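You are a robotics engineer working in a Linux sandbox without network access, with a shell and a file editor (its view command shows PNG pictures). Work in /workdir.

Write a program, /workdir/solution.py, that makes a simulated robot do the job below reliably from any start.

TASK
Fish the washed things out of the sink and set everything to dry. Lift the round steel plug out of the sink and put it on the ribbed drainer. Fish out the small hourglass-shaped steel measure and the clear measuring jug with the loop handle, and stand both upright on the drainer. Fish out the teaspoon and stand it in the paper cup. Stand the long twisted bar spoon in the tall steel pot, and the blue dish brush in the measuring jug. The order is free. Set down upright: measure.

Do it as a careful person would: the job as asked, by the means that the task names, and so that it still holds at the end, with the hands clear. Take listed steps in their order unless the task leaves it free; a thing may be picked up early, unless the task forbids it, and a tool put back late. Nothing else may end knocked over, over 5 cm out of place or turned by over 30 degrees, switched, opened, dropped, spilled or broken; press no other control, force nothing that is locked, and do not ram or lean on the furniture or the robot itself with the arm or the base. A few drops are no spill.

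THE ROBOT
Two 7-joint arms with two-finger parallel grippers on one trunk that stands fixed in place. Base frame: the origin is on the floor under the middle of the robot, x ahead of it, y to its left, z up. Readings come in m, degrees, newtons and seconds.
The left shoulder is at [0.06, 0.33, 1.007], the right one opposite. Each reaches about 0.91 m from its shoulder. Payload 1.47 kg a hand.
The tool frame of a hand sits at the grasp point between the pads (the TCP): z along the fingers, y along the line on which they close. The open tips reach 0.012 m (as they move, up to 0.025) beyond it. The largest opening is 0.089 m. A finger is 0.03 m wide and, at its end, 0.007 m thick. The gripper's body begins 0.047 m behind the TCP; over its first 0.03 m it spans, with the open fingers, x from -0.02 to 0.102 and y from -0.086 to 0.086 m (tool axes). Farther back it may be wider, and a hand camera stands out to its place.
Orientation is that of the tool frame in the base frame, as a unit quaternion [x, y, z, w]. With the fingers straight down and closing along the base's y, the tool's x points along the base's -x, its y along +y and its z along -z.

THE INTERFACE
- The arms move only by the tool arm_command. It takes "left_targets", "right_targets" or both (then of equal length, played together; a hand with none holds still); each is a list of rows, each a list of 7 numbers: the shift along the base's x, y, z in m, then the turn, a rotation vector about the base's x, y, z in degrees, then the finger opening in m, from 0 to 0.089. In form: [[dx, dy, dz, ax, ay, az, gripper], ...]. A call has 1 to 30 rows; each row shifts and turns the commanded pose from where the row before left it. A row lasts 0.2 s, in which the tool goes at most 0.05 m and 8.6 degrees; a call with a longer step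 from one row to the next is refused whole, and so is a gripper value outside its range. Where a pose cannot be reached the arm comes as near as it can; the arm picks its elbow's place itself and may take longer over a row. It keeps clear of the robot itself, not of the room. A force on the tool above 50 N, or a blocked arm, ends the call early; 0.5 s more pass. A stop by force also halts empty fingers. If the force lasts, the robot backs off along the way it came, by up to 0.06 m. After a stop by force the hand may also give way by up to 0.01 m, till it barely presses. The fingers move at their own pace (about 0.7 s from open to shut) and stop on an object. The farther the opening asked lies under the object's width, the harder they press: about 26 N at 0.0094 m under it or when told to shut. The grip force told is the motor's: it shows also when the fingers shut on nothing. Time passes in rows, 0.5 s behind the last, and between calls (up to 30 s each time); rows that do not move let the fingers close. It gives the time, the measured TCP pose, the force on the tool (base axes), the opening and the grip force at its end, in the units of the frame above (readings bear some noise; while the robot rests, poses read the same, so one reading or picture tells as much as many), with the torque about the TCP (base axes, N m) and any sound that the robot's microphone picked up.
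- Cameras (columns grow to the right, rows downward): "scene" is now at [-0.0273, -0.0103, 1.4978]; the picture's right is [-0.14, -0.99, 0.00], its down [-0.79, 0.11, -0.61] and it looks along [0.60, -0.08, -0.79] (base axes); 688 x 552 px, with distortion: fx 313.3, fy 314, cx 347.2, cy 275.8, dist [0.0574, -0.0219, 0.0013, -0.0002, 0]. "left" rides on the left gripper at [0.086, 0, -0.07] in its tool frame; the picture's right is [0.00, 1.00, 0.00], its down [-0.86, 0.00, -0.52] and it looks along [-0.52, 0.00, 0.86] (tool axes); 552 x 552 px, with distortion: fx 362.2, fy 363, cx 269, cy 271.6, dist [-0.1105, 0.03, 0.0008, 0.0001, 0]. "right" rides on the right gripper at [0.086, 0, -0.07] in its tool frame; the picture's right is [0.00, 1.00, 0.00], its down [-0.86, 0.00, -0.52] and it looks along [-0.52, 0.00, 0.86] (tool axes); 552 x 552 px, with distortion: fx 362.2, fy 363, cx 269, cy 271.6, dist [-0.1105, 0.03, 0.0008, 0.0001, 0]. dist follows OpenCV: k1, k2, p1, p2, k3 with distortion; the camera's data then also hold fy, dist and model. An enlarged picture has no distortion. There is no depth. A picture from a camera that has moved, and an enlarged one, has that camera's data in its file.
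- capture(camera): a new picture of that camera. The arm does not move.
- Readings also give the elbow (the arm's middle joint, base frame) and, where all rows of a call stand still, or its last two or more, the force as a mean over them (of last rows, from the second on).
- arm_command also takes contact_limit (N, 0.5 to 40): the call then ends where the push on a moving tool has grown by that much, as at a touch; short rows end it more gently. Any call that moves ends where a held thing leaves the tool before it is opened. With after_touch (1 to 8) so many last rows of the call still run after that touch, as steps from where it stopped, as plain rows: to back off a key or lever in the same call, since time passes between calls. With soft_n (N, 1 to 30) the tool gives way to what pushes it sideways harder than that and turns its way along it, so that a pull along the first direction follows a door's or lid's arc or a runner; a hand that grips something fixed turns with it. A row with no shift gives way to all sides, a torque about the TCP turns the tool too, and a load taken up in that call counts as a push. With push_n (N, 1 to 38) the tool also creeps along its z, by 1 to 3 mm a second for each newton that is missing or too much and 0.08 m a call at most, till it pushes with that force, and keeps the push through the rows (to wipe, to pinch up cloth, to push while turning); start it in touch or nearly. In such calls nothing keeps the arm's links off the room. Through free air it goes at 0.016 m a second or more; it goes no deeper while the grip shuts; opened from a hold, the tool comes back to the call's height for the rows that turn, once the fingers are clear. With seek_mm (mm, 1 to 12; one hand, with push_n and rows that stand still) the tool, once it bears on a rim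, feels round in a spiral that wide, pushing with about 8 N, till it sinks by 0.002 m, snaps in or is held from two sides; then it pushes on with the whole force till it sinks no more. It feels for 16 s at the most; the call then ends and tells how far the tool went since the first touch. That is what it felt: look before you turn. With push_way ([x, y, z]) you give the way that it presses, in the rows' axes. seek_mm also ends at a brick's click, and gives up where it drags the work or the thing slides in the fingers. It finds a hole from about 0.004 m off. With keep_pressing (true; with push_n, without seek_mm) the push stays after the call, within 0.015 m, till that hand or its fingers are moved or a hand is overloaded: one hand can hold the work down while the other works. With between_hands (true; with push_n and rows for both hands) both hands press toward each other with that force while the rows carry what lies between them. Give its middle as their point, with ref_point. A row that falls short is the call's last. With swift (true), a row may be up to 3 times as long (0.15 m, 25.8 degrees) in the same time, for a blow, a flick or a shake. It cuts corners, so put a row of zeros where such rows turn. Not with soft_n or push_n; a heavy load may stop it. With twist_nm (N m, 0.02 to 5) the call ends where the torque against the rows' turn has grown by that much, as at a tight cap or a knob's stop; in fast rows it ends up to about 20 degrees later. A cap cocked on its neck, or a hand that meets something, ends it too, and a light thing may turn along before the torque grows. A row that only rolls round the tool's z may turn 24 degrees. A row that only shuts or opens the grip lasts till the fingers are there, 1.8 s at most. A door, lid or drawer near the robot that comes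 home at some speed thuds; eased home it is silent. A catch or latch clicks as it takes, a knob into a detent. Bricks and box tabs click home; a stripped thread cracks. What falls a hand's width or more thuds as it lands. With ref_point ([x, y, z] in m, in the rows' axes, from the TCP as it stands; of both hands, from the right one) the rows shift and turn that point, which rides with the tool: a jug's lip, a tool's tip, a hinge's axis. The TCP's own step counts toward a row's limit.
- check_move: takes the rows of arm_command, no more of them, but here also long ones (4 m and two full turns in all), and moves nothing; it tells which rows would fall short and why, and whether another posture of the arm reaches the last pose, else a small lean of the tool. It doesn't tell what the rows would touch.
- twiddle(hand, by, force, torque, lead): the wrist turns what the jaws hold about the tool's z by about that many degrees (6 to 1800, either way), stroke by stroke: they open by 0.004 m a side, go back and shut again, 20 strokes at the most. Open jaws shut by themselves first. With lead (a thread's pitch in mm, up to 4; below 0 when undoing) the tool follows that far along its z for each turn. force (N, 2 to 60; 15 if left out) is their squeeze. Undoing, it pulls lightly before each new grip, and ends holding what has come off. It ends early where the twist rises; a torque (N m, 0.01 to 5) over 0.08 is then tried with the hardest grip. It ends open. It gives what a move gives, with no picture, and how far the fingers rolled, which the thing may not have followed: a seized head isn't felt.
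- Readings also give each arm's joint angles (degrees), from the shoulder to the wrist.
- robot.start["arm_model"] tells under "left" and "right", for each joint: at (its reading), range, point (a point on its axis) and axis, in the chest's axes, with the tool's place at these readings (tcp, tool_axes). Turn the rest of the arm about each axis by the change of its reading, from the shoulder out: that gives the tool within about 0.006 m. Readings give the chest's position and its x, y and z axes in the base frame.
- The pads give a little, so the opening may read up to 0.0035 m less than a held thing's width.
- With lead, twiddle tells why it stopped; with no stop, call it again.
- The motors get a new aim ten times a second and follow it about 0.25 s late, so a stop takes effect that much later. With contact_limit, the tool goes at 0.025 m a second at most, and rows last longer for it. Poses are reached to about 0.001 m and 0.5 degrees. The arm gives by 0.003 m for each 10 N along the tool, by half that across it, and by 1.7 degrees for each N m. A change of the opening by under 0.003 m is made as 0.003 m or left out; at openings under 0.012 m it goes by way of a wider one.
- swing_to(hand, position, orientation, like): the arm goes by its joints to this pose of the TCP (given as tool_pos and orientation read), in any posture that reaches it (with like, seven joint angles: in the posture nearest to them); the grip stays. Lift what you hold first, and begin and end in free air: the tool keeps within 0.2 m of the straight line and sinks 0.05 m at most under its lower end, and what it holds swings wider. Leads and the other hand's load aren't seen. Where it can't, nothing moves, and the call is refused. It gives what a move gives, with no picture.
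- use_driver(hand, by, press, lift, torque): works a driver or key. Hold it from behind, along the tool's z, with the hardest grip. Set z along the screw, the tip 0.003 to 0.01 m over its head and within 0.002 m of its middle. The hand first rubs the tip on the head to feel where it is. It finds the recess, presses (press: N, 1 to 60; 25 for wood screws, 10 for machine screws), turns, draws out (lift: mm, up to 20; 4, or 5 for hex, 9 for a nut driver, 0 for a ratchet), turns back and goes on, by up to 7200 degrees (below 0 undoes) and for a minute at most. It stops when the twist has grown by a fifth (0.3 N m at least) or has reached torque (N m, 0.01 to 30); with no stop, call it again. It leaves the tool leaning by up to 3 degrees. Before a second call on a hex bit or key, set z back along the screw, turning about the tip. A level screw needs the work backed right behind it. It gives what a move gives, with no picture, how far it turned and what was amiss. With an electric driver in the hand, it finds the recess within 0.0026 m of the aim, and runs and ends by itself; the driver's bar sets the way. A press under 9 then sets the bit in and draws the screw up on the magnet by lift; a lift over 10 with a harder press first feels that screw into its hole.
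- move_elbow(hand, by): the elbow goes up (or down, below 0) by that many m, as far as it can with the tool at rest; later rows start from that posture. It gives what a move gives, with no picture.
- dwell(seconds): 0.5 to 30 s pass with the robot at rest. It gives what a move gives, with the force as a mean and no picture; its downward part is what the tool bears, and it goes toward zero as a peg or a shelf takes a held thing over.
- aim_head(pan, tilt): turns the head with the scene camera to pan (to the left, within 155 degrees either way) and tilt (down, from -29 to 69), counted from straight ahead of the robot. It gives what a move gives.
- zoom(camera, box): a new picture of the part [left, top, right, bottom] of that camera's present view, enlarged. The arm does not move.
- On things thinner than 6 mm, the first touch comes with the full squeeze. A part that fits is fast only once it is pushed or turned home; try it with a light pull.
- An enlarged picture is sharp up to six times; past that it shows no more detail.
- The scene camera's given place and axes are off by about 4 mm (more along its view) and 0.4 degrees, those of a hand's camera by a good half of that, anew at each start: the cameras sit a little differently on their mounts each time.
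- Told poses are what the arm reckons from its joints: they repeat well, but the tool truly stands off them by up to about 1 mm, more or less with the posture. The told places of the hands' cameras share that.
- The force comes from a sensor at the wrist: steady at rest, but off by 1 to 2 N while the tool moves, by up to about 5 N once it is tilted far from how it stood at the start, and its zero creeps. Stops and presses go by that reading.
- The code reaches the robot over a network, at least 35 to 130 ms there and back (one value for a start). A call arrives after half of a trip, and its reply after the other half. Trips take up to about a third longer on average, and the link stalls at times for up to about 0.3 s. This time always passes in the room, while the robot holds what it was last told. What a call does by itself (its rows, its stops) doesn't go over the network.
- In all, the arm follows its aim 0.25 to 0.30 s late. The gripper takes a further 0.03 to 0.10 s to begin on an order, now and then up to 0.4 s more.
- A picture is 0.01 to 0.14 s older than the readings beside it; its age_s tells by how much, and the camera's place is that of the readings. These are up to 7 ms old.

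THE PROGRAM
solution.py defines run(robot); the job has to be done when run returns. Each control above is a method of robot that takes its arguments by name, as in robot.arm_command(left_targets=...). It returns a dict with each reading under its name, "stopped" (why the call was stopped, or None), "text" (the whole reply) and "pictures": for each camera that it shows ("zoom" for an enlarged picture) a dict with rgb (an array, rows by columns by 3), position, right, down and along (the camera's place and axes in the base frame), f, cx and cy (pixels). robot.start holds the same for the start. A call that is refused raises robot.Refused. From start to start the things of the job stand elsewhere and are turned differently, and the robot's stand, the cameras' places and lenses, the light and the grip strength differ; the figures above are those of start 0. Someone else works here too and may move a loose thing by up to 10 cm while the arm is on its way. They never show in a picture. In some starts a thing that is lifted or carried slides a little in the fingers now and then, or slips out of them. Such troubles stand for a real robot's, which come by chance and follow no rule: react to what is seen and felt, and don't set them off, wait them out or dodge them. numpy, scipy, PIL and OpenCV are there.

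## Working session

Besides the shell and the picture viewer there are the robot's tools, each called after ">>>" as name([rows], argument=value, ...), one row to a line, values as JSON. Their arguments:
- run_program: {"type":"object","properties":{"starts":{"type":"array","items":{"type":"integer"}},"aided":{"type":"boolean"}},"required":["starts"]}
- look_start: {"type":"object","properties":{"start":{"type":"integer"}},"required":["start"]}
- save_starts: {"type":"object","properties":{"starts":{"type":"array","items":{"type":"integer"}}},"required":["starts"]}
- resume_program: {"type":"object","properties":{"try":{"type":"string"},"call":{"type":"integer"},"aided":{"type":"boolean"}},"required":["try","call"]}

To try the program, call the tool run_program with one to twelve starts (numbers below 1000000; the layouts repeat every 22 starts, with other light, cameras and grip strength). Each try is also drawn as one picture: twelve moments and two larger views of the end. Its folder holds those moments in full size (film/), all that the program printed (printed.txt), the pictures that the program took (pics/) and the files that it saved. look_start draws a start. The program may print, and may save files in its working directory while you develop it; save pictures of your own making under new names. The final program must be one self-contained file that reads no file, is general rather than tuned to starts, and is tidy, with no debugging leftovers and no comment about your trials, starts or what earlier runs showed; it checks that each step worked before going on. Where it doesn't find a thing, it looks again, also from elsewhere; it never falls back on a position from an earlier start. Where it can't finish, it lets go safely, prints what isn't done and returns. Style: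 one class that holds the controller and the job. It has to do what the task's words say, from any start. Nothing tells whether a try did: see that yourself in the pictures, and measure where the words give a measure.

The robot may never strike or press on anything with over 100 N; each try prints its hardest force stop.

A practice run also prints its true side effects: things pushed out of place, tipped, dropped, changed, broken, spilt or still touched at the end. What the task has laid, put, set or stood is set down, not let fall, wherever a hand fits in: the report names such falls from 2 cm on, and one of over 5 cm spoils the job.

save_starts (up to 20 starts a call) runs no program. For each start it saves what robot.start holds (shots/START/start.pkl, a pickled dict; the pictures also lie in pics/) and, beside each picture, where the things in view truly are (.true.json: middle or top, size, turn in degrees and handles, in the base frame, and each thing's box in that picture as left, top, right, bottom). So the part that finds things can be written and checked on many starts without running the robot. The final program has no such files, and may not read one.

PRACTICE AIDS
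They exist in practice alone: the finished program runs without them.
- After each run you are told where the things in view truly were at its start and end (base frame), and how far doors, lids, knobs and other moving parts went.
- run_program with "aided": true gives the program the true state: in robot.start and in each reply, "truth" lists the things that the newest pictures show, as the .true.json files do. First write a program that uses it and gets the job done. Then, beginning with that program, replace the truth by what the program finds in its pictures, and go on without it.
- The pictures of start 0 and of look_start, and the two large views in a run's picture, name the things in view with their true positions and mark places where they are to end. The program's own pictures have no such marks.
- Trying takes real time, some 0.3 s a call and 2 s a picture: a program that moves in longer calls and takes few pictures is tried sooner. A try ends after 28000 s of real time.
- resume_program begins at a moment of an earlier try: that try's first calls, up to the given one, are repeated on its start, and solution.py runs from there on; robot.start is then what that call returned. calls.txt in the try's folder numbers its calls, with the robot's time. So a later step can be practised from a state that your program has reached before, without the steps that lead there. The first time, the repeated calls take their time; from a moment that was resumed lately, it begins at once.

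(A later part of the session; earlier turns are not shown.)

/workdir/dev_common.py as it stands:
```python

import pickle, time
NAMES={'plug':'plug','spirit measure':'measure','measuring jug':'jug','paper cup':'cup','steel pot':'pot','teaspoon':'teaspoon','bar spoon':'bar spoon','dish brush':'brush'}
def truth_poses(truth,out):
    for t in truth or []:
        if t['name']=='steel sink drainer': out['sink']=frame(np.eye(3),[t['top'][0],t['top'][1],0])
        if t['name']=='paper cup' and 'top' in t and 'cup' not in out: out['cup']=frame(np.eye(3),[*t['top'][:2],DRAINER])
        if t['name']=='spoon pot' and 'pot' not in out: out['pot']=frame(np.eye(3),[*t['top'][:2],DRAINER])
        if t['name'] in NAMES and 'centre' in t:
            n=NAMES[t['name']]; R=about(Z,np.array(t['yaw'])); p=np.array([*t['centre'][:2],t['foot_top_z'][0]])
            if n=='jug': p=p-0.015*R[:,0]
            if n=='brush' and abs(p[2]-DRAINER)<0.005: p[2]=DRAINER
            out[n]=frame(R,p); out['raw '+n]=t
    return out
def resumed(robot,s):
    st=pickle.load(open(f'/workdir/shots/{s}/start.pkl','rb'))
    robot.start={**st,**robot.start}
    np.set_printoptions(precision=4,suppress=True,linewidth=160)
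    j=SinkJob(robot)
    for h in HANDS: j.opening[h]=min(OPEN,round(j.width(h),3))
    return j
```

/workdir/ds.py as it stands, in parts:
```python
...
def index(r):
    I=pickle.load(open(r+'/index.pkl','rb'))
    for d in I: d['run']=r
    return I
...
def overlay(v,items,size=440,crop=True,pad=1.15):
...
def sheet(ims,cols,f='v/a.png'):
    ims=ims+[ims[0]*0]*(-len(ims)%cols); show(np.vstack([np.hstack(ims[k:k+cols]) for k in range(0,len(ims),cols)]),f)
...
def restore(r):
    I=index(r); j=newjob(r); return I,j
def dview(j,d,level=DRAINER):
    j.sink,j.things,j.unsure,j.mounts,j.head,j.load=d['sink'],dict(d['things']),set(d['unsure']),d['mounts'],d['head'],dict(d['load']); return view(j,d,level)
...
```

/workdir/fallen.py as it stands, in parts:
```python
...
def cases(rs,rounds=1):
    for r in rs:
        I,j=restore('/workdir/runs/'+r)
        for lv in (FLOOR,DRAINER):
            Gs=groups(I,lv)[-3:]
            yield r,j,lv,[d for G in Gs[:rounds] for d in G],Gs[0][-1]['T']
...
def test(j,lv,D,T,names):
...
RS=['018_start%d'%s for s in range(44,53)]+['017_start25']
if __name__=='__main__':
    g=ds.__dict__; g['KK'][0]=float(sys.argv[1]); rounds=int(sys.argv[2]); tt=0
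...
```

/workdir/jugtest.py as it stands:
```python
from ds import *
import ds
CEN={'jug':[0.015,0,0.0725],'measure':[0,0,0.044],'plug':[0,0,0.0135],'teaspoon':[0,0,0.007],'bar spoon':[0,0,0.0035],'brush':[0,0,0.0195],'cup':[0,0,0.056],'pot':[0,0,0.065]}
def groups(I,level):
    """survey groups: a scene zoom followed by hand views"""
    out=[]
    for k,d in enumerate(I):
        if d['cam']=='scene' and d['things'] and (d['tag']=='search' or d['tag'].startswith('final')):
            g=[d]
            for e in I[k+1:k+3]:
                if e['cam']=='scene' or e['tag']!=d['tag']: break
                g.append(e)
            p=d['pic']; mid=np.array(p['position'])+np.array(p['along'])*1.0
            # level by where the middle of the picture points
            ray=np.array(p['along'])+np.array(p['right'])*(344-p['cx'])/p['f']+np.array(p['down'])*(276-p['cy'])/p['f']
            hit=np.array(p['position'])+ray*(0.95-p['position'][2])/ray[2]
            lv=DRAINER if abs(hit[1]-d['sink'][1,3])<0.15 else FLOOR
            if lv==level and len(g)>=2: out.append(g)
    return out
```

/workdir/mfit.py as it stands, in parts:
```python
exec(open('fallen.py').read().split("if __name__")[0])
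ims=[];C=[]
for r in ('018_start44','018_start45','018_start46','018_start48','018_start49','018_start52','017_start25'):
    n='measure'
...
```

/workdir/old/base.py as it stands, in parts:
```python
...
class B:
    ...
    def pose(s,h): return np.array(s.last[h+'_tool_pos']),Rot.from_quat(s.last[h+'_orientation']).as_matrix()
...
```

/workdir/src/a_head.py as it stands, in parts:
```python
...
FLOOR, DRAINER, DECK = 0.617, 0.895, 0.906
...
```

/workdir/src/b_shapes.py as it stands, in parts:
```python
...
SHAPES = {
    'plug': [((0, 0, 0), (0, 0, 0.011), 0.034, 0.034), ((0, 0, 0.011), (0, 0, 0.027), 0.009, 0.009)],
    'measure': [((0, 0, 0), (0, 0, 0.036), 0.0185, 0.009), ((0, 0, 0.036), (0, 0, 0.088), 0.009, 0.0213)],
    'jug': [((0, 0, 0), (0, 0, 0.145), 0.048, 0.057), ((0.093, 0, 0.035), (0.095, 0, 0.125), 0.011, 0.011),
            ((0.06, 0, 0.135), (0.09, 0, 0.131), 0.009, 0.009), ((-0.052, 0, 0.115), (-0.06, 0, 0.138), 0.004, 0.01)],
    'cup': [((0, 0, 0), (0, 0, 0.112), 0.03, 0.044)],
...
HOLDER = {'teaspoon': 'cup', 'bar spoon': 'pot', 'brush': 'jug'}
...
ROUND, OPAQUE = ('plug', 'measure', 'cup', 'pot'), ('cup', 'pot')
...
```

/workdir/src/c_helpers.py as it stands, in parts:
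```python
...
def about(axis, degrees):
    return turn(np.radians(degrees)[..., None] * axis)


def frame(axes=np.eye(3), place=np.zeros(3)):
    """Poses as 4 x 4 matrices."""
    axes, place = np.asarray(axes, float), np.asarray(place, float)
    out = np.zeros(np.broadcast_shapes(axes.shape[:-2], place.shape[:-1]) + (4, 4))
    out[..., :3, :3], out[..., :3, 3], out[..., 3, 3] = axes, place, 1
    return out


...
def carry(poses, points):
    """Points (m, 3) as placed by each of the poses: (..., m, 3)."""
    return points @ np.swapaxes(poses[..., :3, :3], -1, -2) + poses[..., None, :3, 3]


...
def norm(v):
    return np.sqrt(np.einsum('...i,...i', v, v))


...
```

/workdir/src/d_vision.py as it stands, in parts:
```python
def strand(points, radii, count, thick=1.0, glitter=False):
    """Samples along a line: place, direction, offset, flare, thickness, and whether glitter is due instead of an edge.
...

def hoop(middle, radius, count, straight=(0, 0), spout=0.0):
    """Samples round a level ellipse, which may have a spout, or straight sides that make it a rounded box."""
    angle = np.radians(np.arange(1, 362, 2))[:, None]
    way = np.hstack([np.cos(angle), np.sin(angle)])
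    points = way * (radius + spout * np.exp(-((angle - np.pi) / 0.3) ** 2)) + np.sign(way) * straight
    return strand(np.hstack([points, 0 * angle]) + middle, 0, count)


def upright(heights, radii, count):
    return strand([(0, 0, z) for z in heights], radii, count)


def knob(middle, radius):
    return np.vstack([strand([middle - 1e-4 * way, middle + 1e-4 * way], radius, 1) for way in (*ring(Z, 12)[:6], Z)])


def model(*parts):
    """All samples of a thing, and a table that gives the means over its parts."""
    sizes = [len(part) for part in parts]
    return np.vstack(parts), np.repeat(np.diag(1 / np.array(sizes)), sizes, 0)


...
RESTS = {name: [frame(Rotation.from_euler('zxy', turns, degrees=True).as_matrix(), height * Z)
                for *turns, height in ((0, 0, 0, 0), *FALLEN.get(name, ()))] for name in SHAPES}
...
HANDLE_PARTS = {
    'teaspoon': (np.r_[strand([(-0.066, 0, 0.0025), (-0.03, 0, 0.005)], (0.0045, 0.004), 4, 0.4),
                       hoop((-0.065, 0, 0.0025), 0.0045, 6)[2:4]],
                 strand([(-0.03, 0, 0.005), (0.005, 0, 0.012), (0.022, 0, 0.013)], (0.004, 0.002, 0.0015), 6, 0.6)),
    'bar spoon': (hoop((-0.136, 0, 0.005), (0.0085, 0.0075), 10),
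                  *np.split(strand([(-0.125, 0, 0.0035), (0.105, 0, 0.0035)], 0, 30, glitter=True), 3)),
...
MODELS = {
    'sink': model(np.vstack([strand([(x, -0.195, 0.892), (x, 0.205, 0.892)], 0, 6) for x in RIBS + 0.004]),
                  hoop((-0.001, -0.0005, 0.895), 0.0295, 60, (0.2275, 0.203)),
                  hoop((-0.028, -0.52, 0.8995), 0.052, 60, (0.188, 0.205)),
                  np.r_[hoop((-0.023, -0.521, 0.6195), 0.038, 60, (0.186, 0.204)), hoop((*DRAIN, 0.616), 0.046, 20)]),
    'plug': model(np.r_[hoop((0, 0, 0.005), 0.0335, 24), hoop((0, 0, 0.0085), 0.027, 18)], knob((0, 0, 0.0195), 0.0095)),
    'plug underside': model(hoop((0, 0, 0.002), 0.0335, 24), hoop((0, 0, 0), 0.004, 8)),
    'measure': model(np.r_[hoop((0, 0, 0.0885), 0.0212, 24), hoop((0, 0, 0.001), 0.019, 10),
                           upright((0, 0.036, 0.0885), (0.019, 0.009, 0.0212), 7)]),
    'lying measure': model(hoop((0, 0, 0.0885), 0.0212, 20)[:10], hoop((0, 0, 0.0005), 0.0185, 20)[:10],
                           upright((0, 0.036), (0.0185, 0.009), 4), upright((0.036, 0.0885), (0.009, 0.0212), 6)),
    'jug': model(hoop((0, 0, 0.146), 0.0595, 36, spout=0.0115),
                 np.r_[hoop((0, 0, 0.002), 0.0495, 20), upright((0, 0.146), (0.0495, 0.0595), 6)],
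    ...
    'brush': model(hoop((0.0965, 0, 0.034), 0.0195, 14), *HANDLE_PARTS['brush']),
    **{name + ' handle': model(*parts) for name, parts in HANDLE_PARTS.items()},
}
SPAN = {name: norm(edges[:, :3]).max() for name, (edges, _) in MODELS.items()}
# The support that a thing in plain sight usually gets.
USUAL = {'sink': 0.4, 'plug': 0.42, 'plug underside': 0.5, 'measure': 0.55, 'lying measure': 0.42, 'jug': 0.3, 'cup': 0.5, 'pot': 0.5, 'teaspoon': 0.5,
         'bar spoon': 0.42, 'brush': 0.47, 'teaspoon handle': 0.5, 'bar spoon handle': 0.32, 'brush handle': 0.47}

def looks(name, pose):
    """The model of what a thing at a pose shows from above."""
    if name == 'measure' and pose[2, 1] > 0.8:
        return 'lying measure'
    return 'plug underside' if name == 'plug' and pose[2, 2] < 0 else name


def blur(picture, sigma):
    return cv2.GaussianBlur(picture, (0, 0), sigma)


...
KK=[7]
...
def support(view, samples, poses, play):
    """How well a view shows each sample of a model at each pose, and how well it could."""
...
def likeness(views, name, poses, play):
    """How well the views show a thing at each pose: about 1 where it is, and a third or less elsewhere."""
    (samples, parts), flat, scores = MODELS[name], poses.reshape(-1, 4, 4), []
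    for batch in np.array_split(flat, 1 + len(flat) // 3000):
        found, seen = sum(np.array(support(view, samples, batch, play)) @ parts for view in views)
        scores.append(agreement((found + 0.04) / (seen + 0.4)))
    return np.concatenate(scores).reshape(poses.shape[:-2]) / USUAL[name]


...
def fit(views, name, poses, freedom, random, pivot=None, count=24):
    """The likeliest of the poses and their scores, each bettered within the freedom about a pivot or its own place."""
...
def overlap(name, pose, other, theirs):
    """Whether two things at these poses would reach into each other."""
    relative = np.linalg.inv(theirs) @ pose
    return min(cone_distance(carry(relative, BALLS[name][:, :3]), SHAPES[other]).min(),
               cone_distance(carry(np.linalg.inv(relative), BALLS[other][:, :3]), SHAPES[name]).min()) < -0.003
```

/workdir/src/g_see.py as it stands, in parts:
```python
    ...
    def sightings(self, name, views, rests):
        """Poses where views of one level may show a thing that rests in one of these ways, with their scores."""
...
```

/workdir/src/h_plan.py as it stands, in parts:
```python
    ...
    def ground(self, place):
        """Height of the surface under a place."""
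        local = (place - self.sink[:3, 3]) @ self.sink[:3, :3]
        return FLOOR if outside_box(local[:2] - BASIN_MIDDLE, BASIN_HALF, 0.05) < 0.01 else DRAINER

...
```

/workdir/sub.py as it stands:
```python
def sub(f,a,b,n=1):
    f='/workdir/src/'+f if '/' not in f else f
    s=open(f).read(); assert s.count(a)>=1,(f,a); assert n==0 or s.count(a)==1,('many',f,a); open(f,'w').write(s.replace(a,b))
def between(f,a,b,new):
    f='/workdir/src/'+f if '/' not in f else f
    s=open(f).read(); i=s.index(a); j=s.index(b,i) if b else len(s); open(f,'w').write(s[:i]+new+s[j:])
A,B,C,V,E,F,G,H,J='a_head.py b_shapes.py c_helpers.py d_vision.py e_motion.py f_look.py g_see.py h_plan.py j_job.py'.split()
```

```bash
cd /workdir; python - <<'E'
s=open('fallen.py').read().replace("            yield r","            if Gs: yield r"); open('fallen.py','w').write(s)
exec(open('fallen.py').read().split("if __name__")[0])
ims=[]
n='plug'; I,j=restore('/workdir/runs/017_start25'); t=I[-1]['T']['raw '+n]
V=[dview(j,d,FLOOR) for G in groups(I,FLOOR)[-3:] for d in G]
R=about(Z,np.arange(0,360,3.))@about(X,np.array(139.)); P=frame(R,np.array(t['centre'])-R@CEN[n])
P,s=fit(V,'plug underside',P,np.ones(6),j.random); P=P[s.argmax()]; print(s.max(),P[:3,3],np.degrees(np.arccos(P[2,2])),(carry(P,np.array([CEN[n]]))[0]-t['centre']))
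print([(np.array(support(v,MODELS['plug underside'][0],P[None],0.0012))@MODELS['plug underside'][1]).ravel().round(2) for v in V])
ims+=[overlay(v,[(MODELS['plug underside'][0],P)],300,pad=1.3) for v in V[:3]+V[4:6]+V[7:]]
for r,j,lv,D,T in cases(['018_start45','018_start46','018_start44']):
    o=test(j,lv,D,T,['plug'])['plug']; P=o[4][3]; print(r,lv,o[4][:3],np.round(P[:3,3]-j.sink[:3,3],3))
    V=[dview(j,d,lv) for d in D]
    if len(ims)<20: ims+=[overlay(v,[(MODELS[looks('plug',P)][0],P)],300,pad=1.5) for v in V[1:]]
sheet(ims,5)
E
```

```text
0.6544675620108235 [ 0.838 -0.246  0.638] 128.25393998831728 [-0.001 -0.007 -0.005]
[array([0.17, 0.42, 0.71, 0.71]), array([ 0.35, -0.1 ,  0.89,  0.89]), array([0.23, 0.2 , 0.74, 0.74]), array([0.21, 0.41, 0.71, 0.71]), array([0.18, 0.29, 0.75, 0.75]), array([0.22, 0.28, 0.85, 0.84]), array([0.18, 0.39, 0.71, 0.71]), array([0.35, 0.5 , 0.85, 0.85]), array([0.1 , 0.35, 0.66, 0.67])]
018_start45 0.617 (np.float64(0.62375000587649), np.float64(0.2831188776801035), np.float64(139.0)) [-0.198 -0.734  0.644]
018_start45 0.895 (np.float64(0.8748215698235537), np.float64(0.8503013278162402), np.float64(139.0)) [0.122 0.278 0.922]
018_start46 0.617 (np.float64(0.7064882521871323), np.float64(0.3019899795741718), np.float64(139.0)) [-0.203 -0.741  0.644]
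018_start46 0.895 (np.float64(0.9545578066990404), np.float64(0.5958560100681943), np.float64(139.0)) [ 0.163 -0.012  0.922]
018_start44 0.617 (np.float64(0.7686122483894449), np.float64(0.5146689356156158), np.float64(138.99999999999997)) [-0.214 -0.308  0.644]
018_start44 0.895 (np.float64(0.6609184249768331), np.float64(0.19364961232767502), np.float64(139.0)) [ 0.124 -0.177  0.922]
```

View /workdir/v/a.png

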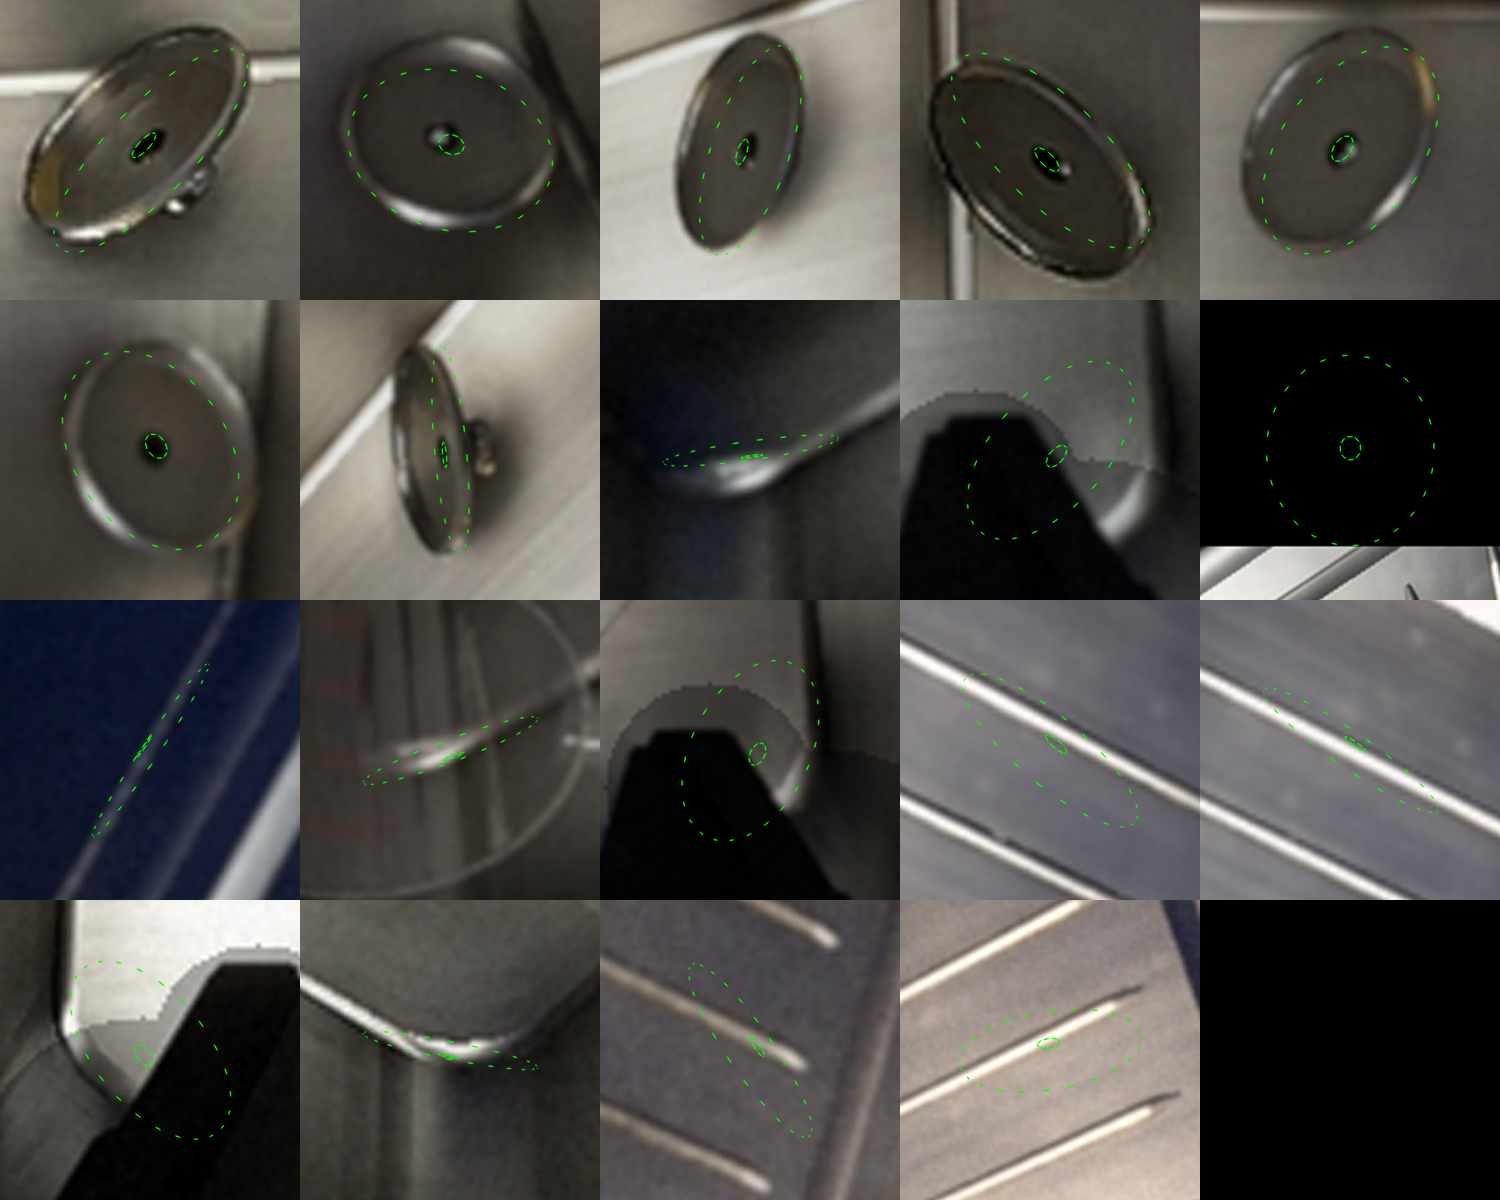

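```bash
cd /workdir; python - <<'E'
exec(open('fallen.py').read().split("if __name__")[0])
ims=[]
n='plug'; I,j=restore('/workdir/runs/017_start25'); t=I[-1]['T']['raw '+n]
V=[dview(j,d,FLOOR) for G in groups(I,FLOOR)[-3:] for d in G]
R=about(Z,np.arange(0,360,3.))@about(X,np.array(139.)); P=frame(R,np.array(t['centre'])-R@CEN[n]); P=(P[None]@frame(place=np.outer(np.arange(-0.008,0.01,0.002),Z))[:,None]).reshape(-1,4,4)
MODELS['x']=model(hoop((0,0,0),0.0338,30)); SPAN['x']=0.034; USUAL['x']=1
P,s=fit(V,'x',P,np.ones(6),j.random); P=P[s.argmax()]; print(s.max(),P[:3,3],np.degrees(np.arccos(P[2,2])),(np.array(t['centre'])-P[:3,3])@P[:3,:3])
f=lambda S:(lambda a:a[0].sum()/a[1].sum())(np.sum([support(v,S,P[None],0.0012) for v in V],0))
for z in np.arange(-0.008,0.0061,0.002): print('%.3f'%z,[ '%.2f'%f(hoop((0,0,z),r,24)) for r in (0.003,0.004,0.005,0.026,0.028,0.03,0.032,0.034,0.035)],['%.2f'%f(knob((0,0,z),r)) for r in (0.003,0.004,0.005)],'%.2f'%f(strand([(-0.002,0,z),(0.002,0,z)],0,3,glitter=True)))
ims+=[overlay(v,[(hoop((0,0,0),0.0338,30),P),(knob((0,0,0.0145),0.0095),P)],300,pad=1.3) for v in V]
sheet(ims,5)
E
```

```text
0.5229412970965855 [ 0.841 -0.242  0.642] 138.62371462992712 [-0.003  0.     0.011]
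-0.008 ['-0.01', '-0.01', '0.00', '0.11', '0.08', '0.06', '0.08', '0.08', '0.09'] ['-0.05', '-0.03', '0.00'] 0.05
-0.006 ['-0.01', '-0.00', '-0.00', '0.16', '0.16', '0.15', '0.15', '0.16', '0.16'] ['-0.03', '-0.05', '-0.04'] -0.00
-0.004 ['-0.02', '-0.02', '-0.03', '0.13', '0.19', '0.25', '0.30', '0.29', '0.27'] ['-0.02', '-0.02', '-0.02'] -0.06
-0.002 ['-0.03', '-0.04', '-0.03', '0.07', '0.15', '0.29', '0.44', '0.46', '0.41'] ['-0.01', '0.01', '0.03'] -0.09
0.000 ['-0.01', '-0.01', '-0.02', '0.06', '0.16', '0.32', '0.47', '0.54', '0.51'] ['0.03', '0.04', '0.04'] -0.08
0.002 ['0.11', '0.08', '0.05', '0.12', '0.22', '0.33', '0.42', '0.50', '0.50'] ['0.04', '0.02', '0.05'] -0.03
0.004 ['0.23', '0.19', '0.15', '0.20', '0.24', '0.27', '0.35', '0.41', '0.40'] ['0.07', '0.09', '0.14'] 0.09
0.006 ['0.33', '0.36', '0.38', '0.22', '0.25', '0.24', '0.28', '0.26', '0.22'] ['0.23', '0.26', '0.27'] 0.26
```

View /workdir/v/a.png

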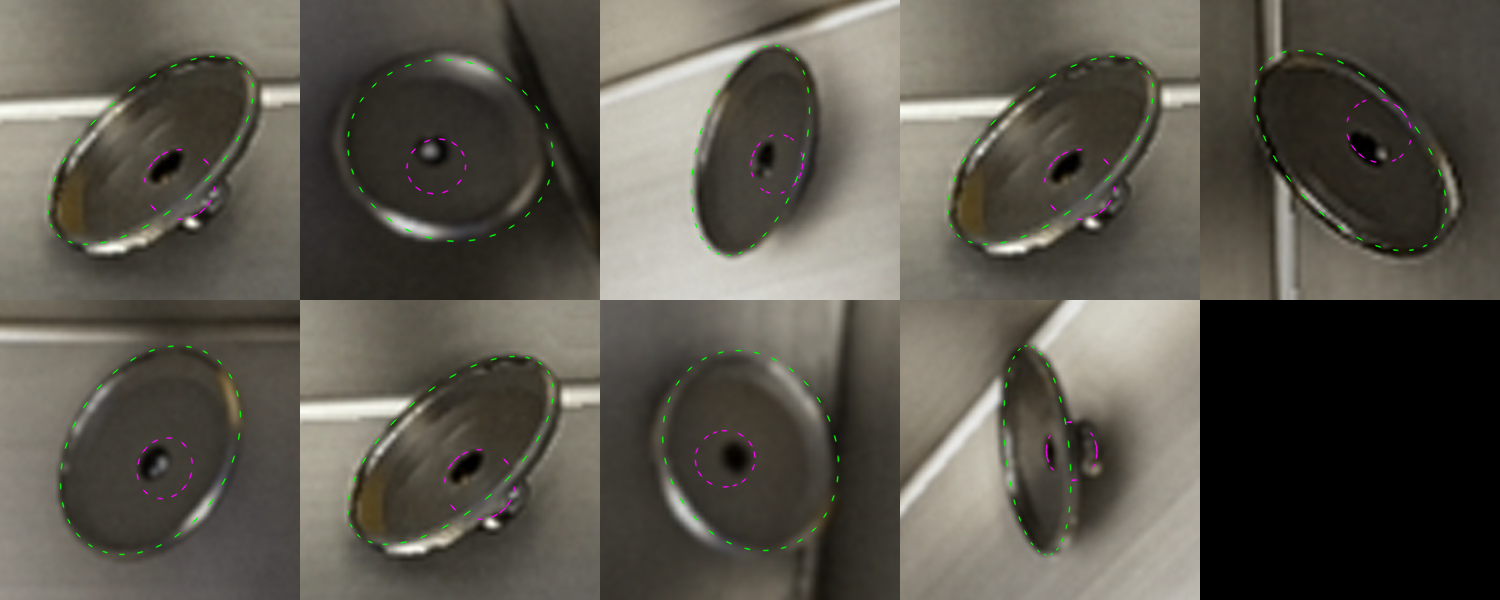

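```bash
cd /workdir; python - <<'E'
from sub import *
sub(V,"    'plug underside': model(hoop((0, 0, 0.002), 0.0335, 24), hoop((0, 0, 0), 0.004, 8)),\n","")
between(V,"    'lying measure': model(","    'jug': model(","")
sub(V,"    **{name + ' handle'","""    'fallen plug': model(*np.split(hoop((0, 0, 0.002), 0.0338, 30), 3), hoop((0, 0, 0.0095), 0.0045, 8)),
    'fallen measure': model(hoop((0, 0, 0.0885), 0.0212, 20)[:10], hoop((0, 0, 0.0005), 0.0185, 20)[:10],
                            upright((0, 0.036), (0.0185, 0.009), 4), upright((0.036, 0.0885), (0.009, 0.0212), 6)),
    'fallen brush': model(hoop((0.1, 0, 0.008), 0.013, 8, glitter=True), *HANDLE_PARTS['brush']),
    **{name + ' handle'""")
sub(V,"def hoop(middle, radius, count, straight=(0, 0), spout=0.0):","def hoop(middle, radius, count, straight=(0, 0), spout=0.0, glitter=False):")
sub(V,"+ middle, 0, count)","+ middle, 0, count, glitter=glitter)")
between(V,"USUAL = {","def looks","""USUAL = {'sink': 0.4, 'plug': 0.42, 'measure': 0.55, 'jug': 0.33, 'cup': 0.5, 'pot': 0.5, 'teaspoon': 0.5,
         'bar spoon': 0.42, 'brush': 0.47, 'fallen plug': 0.45, 'fallen measure': 0.4, 'fallen brush': 0.47,
         'teaspoon handle': 0.5, 'bar spoon handle': 0.32, 'brush handle': 0.47}


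""")
between(V,"    if name == 'measure' and pose[2, 1]","\n\ndef blur","""    return 'fallen ' + name if pose[2, 2] < 0.5 and 'fallen ' + name in MODELS else name
""")
sub(V,"        found, seen = sum(np.array(support(view, samples, batch, play)) @ parts for view in views)\n","""        found, seen = (np.array([support(view, samples, batch, play) for view in views]) @ parts).swapaxes(0, 1)
        if KK[1]: found = np.tanh(found / (KK[1] * seen + 1e-6)) * KK[1] * seen
        found, seen = found.sum(0), seen.sum(0)
""")
sub(V,"KK=[7]","KK=[7,0]")
E
cat > fallen.py <<'E'
exec(open('jugtest.py').read())
def cases(rs,rounds=1,first=False):
    for r in rs:
        I,j=restore('/workdir/runs/'+r)
        if first:
            k=next(k for k,d in enumerate(I) if d['things']); ref=I[k]
            J=[{**d,'things':ref['things'],'sink':ref['sink'],'mounts':ref['mounts'],'tag':'search','T':I[k-1]['T']} for d in I[1:k]]
        for lv in (FLOOR,DRAINER):
            Gs=groups(J,lv) if first else groups(I,lv)[-3:]
            if Gs: yield r,j,lv,[d for G in Gs[:rounds] for d in G],Gs[0][-1]['T']
def true_poses(j,V,T):
    out={}
    for n in SHAPES:
        t=T.get('raw '+n)
        if not t: continue
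        if t['tilt']<25: out[n]=T[n].copy(); out[n][2,3]=j.ground(np.array(t['centre'])); continue
        if j.ground(np.array(t['centre']))!=V[0].level or len(RESTS[n])==1: continue
        R=np.concatenate([about(Z,np.arange(0,360,3.))@r[:3,:3] for r in RESTS[n][1:]]); R=R[np.abs(np.degrees(np.arccos(np.clip(R[:,2,2],-1,1)))-t['tilt'])<16]
        if not len(R): continue
        P=frame(R,np.array(t['centre'])-R@CEN[n]); out[n]=P[likeness(V,looks(n,P[0]),P,0.003).argmax()]
    return out
def test(j,lv,D,T,names,plain=False):
    V=[]
    for d in D:
        d=dict(d); d['things']={} if plain else {n:T[n] for n in OPAQUE}; d['unsure']=set(); V.append(dview(j,d,lv))
    j.tries.clear(); out={}; TP=true_poses(j,V,T)
    for n in names:
        if 'raw '+n not in T: continue
        t0=time.time(); f=j.sightings(n,V,RESTS[n][:1 if plain else None]); t=T['raw '+n]
        e=[(s,norm(carry(P,np.array([CEN[n]]))[0]-t['centre']),abs(np.degrees(np.arccos(np.clip(P[2,2],-1,1)))-t['tilt']),P) for s,P in f]
        here=j.ground(np.array(t['centre']))==lv and not(n in HOLDER and 50<t['tilt']<120) and t['centre'][2]>lv
        ok=lambda x:x[1]<0.012 and (x[2]<32 or n=='bar spoon')
        good=[x for x in e if ok(x)]; bad=[x for x in e if x[1]>0.03 and not any(overlap(n,x[3],m,TP[m]) for m in TP if m!=n)]; near=[x for x in e if x[1]<=0.03 and not ok(x)]
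        m=lambda L:max(L,key=lambda x:x[0]) if L else (0,0,0,None)
        out[n]=(here,t['tilt'],m(good),m(near),m(bad),time.time()-t0)
    return out
RS=['018_start%d'%s for s in range(44,53)]+['017_start25']
def summary(rs,rounds,first,names):
    A={}; tt=[]
    for r,j,lv,D,T in cases(rs,rounds,first):
        o=test(j,lv,D,T,names,first); tt.append(sum(x[-1] for x in o.values()))
        for n,(here,tilt,g,nr,b,t) in o.items():
            if here: A.setdefault((n,'true '+('F' if tilt>25 else 'P')),[]).append('%.2f%s'%(g[0],'!' if nr[0]>g[0] else ''))
            if b[3] is not None: A.setdefault((n,'false '+'FD'[lv>0.8]),[]).append('%.2f%s'%(b[0],'f' if b[3][2,2]<0.5 else ''))
    for n in names:
        print(n.ljust(9),' | '.join(k[1]+' '+' '.join(x.lstrip('0') for x in (sorted(v)[:6] if k[1][0]=='t' else sorted(v)[::-1][:4]))+(' ~'+sorted(v)[len(v)//2] if len(v)>6 and k[1][0]=='t' else '') for k,v in sorted(A.items(),reverse=True) if k[0]==n))
    print('s/level %.1f'%np.mean(tt))
if __name__=='__main__':
    exec(sys.argv[1],ds.__dict__)
    if 'f' in sys.argv[2]: summary(RS,1,False,['jug','measure','plug','brush','teaspoon'])
    if '3' in sys.argv[2]: summary(RS,3,False,['jug','measure','plug','brush','teaspoon'])
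    if 'p' in sys.argv[2]: summary(sorted(os.path.basename(os.path.dirname(f)) for f in glob.glob('runs/01[578]*/index.pkl')),1,True,list(SHAPES))
E
(timeout 570 python fallen.py "KK[1]=0" fp > /tmp/a.txt 2>&1 & timeout 570 python fallen.py "KK[1]=0.8" fp > /tmp/b.txt 2>&1; wait); cat /tmp/a.txt /tmp/b.txt
```

```text
jug       true P .87 1.13 1.23 1.23 | true F .66 .90 .98 1.09 1.11 1.15 | false F .57f .52f .50f .49f | false D .65f .62f .61f .58f
measure   true P 1.06 | true F .65 .80 .83 .85 .97 1.09 ~0.85 | false F .63f .50f .39f .39f | false D .66f .55f .54f .53f
plug      true P .59 .71 .82 .88 .98 1.11 ~0.98 | true F .87 | false F .60f .60f .58f .58 | false D .88f .88f .87f .86f
brush     true P .98 1.01 1.21 1.23 1.43 | true F .79 .86 .89 .90! | false F .57f .48 .48 .48 | false D .65f .64f .64f .63f
teaspoon  true P .64 .66 .70 .81! .92 .98 ~0.92 | false F .63 .58 .49 .47 | false D .59f .56f .55f .55
s/level 9.8
plug      true P .90 .92 .95 .96 1.01 1.02 ~1.06 | false F .43 .41 .41 .41 | false D .50 .48 .42 .42
measure   true P .96 .96 .99 1.00 1.06 1.06 ~1.10 | false F .32 .30 .27 .26 | false D .34 .32 .32 .32
jug       true P .93 1.04 1.05 1.14 1.19 1.21 ~1.25 | false F .84 .66 .64 | false D .51 .48 .45 .44
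cup       true P 1.04 1.07 1.14 1.14 1.15 1.15 ~1.19 | false F .26 .22 .22 .22 | false D .43 .36 .34 .33
pot       true P 1.16 1.19 1.22 1.23 1.25 1.25 ~1.28 | false F .31 .31 .26 .25 | false D .39 .37 .36 .34
teaspoon  true P .80 .88 .93 .95 .97 .97 ~1.05 | false F .56 .56 .56 .53 | false D .54 .54 .53 .53
bar spoon true P .93 .97 1.04 1.17 1.18 1.18 ~1.21 | false F .34 .34 .33 .31 | false D .83 .74 .69 .67
brush     true P .84 .94 .99 1.02 1.04 1.04 ~1.08 | false F .49 .48 .48 .46 | false D .59 .57 .54 .54
s/level 4.7
jug       true P .81 1.01 1.08 1.08 | true F .64 .83 .90 1.00 1.00 1.05 | false F .55f .51f .48f .48f | false D .63f .59f .58f .56f
measure   true P .86 | true F .61 .71 .77 .78 .88 .92 ~0.78 | false F .58f .48f .38f .37f | false D .55f .49f .48f .47f
plug      true P .56 .64 .76 .80 .85 .91 ~0.85 | true F .73 | false F .60f .56f .55f .55f | false D .77f .75f .75f .74f
brush     true P .85 .86 .99 1.01 1.10 | true F .71 .74 .78! .79 | false F .53f .46 .45 .45 | false D .59f .59f .58f .57f
teaspoon  true P .55 .59 .62 .70 .80 .82 ~0.80 | false F .58 .54 .48 .43 | false D .56f .53f .52f .51f
s/level 9.8
plug      true P .77 .81 .81 .82 .87 .88 ~0.92 | false F .41 .40 .40 .39 | false D .47 .45 .41 .41
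measure   true P .80 .81 .83 .83 .85 .86 ~0.89 | false F .31 .30 .26 .26 | false D .33 .32 .31 .31
jug       true P .86 .94 .96 1.03 1.07 1.07 ~1.11 | false F .76 .59 | false D .50 .46 .44 .42
cup       true P .86 .89 .93 .93 .93 .93 ~0.96 | false F .26 .22 .22 .22 | false D .41 .32 .32 .32
pot       true P .95 .95 .97 .98 .98 1.00 ~1.00 | false F .30 .29 .26 .25 | false D .37 .35 .34 .32
teaspoon  true P .67 .74 .78 .79 .80 .83 ~0.87 | false F .51 .49 .47 .47 | false D .50 .50 .49 .49
bar spoon true P .80 .82 .90 .94 .94 .97 ~0.99 | false F .33 .32 .30 .30 | false D .70 .64 .62 .60
brush     true P .71 .83 .83 .89 .90 .90 ~0.92 | false F .46 .46 .46 .44 | false D .52 .52 .51 .51
s/level 4.7
```

```bash
cd /workdir; ls; wc -l src/*; cat build.sh
```

```text
__pycache__
build.sh
dev.py
dev_base.py
dev_common.py
draw.py
drop.py
ds.py
e10.py
e11.py
e7.py
e9.py
fallen.py
handle_fit.py
jugtest.py
lst.py
mfit.py
mont.py
off_plan.py
old
per.py
pics
restfit.py
runs
shots
solution.py
src
stand.py
stand_cases.pkl
start0
sub.py
v
vis.py
   54 src/a_head.py
   43 src/b_shapes.py
  129 src/c_helpers.py
  277 src/d_vision.py
  311 src/e_motion.py
   49 src/f_look.py
  194 src/g_see.py
  249 src/h_plan.py
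  191 src/j_job.py
 1497 total
#!/bin/sh
# build.sh dev | final
cd /workdir
if [ "$1" = final ]; then cat src/[a-j]_*.py > solution.py; else cat src/[a-j]_*.py dev_common.py ${2:-dev.py} > solution.py; fi
python -m py_compile solution.py && wc -l solution.py
```

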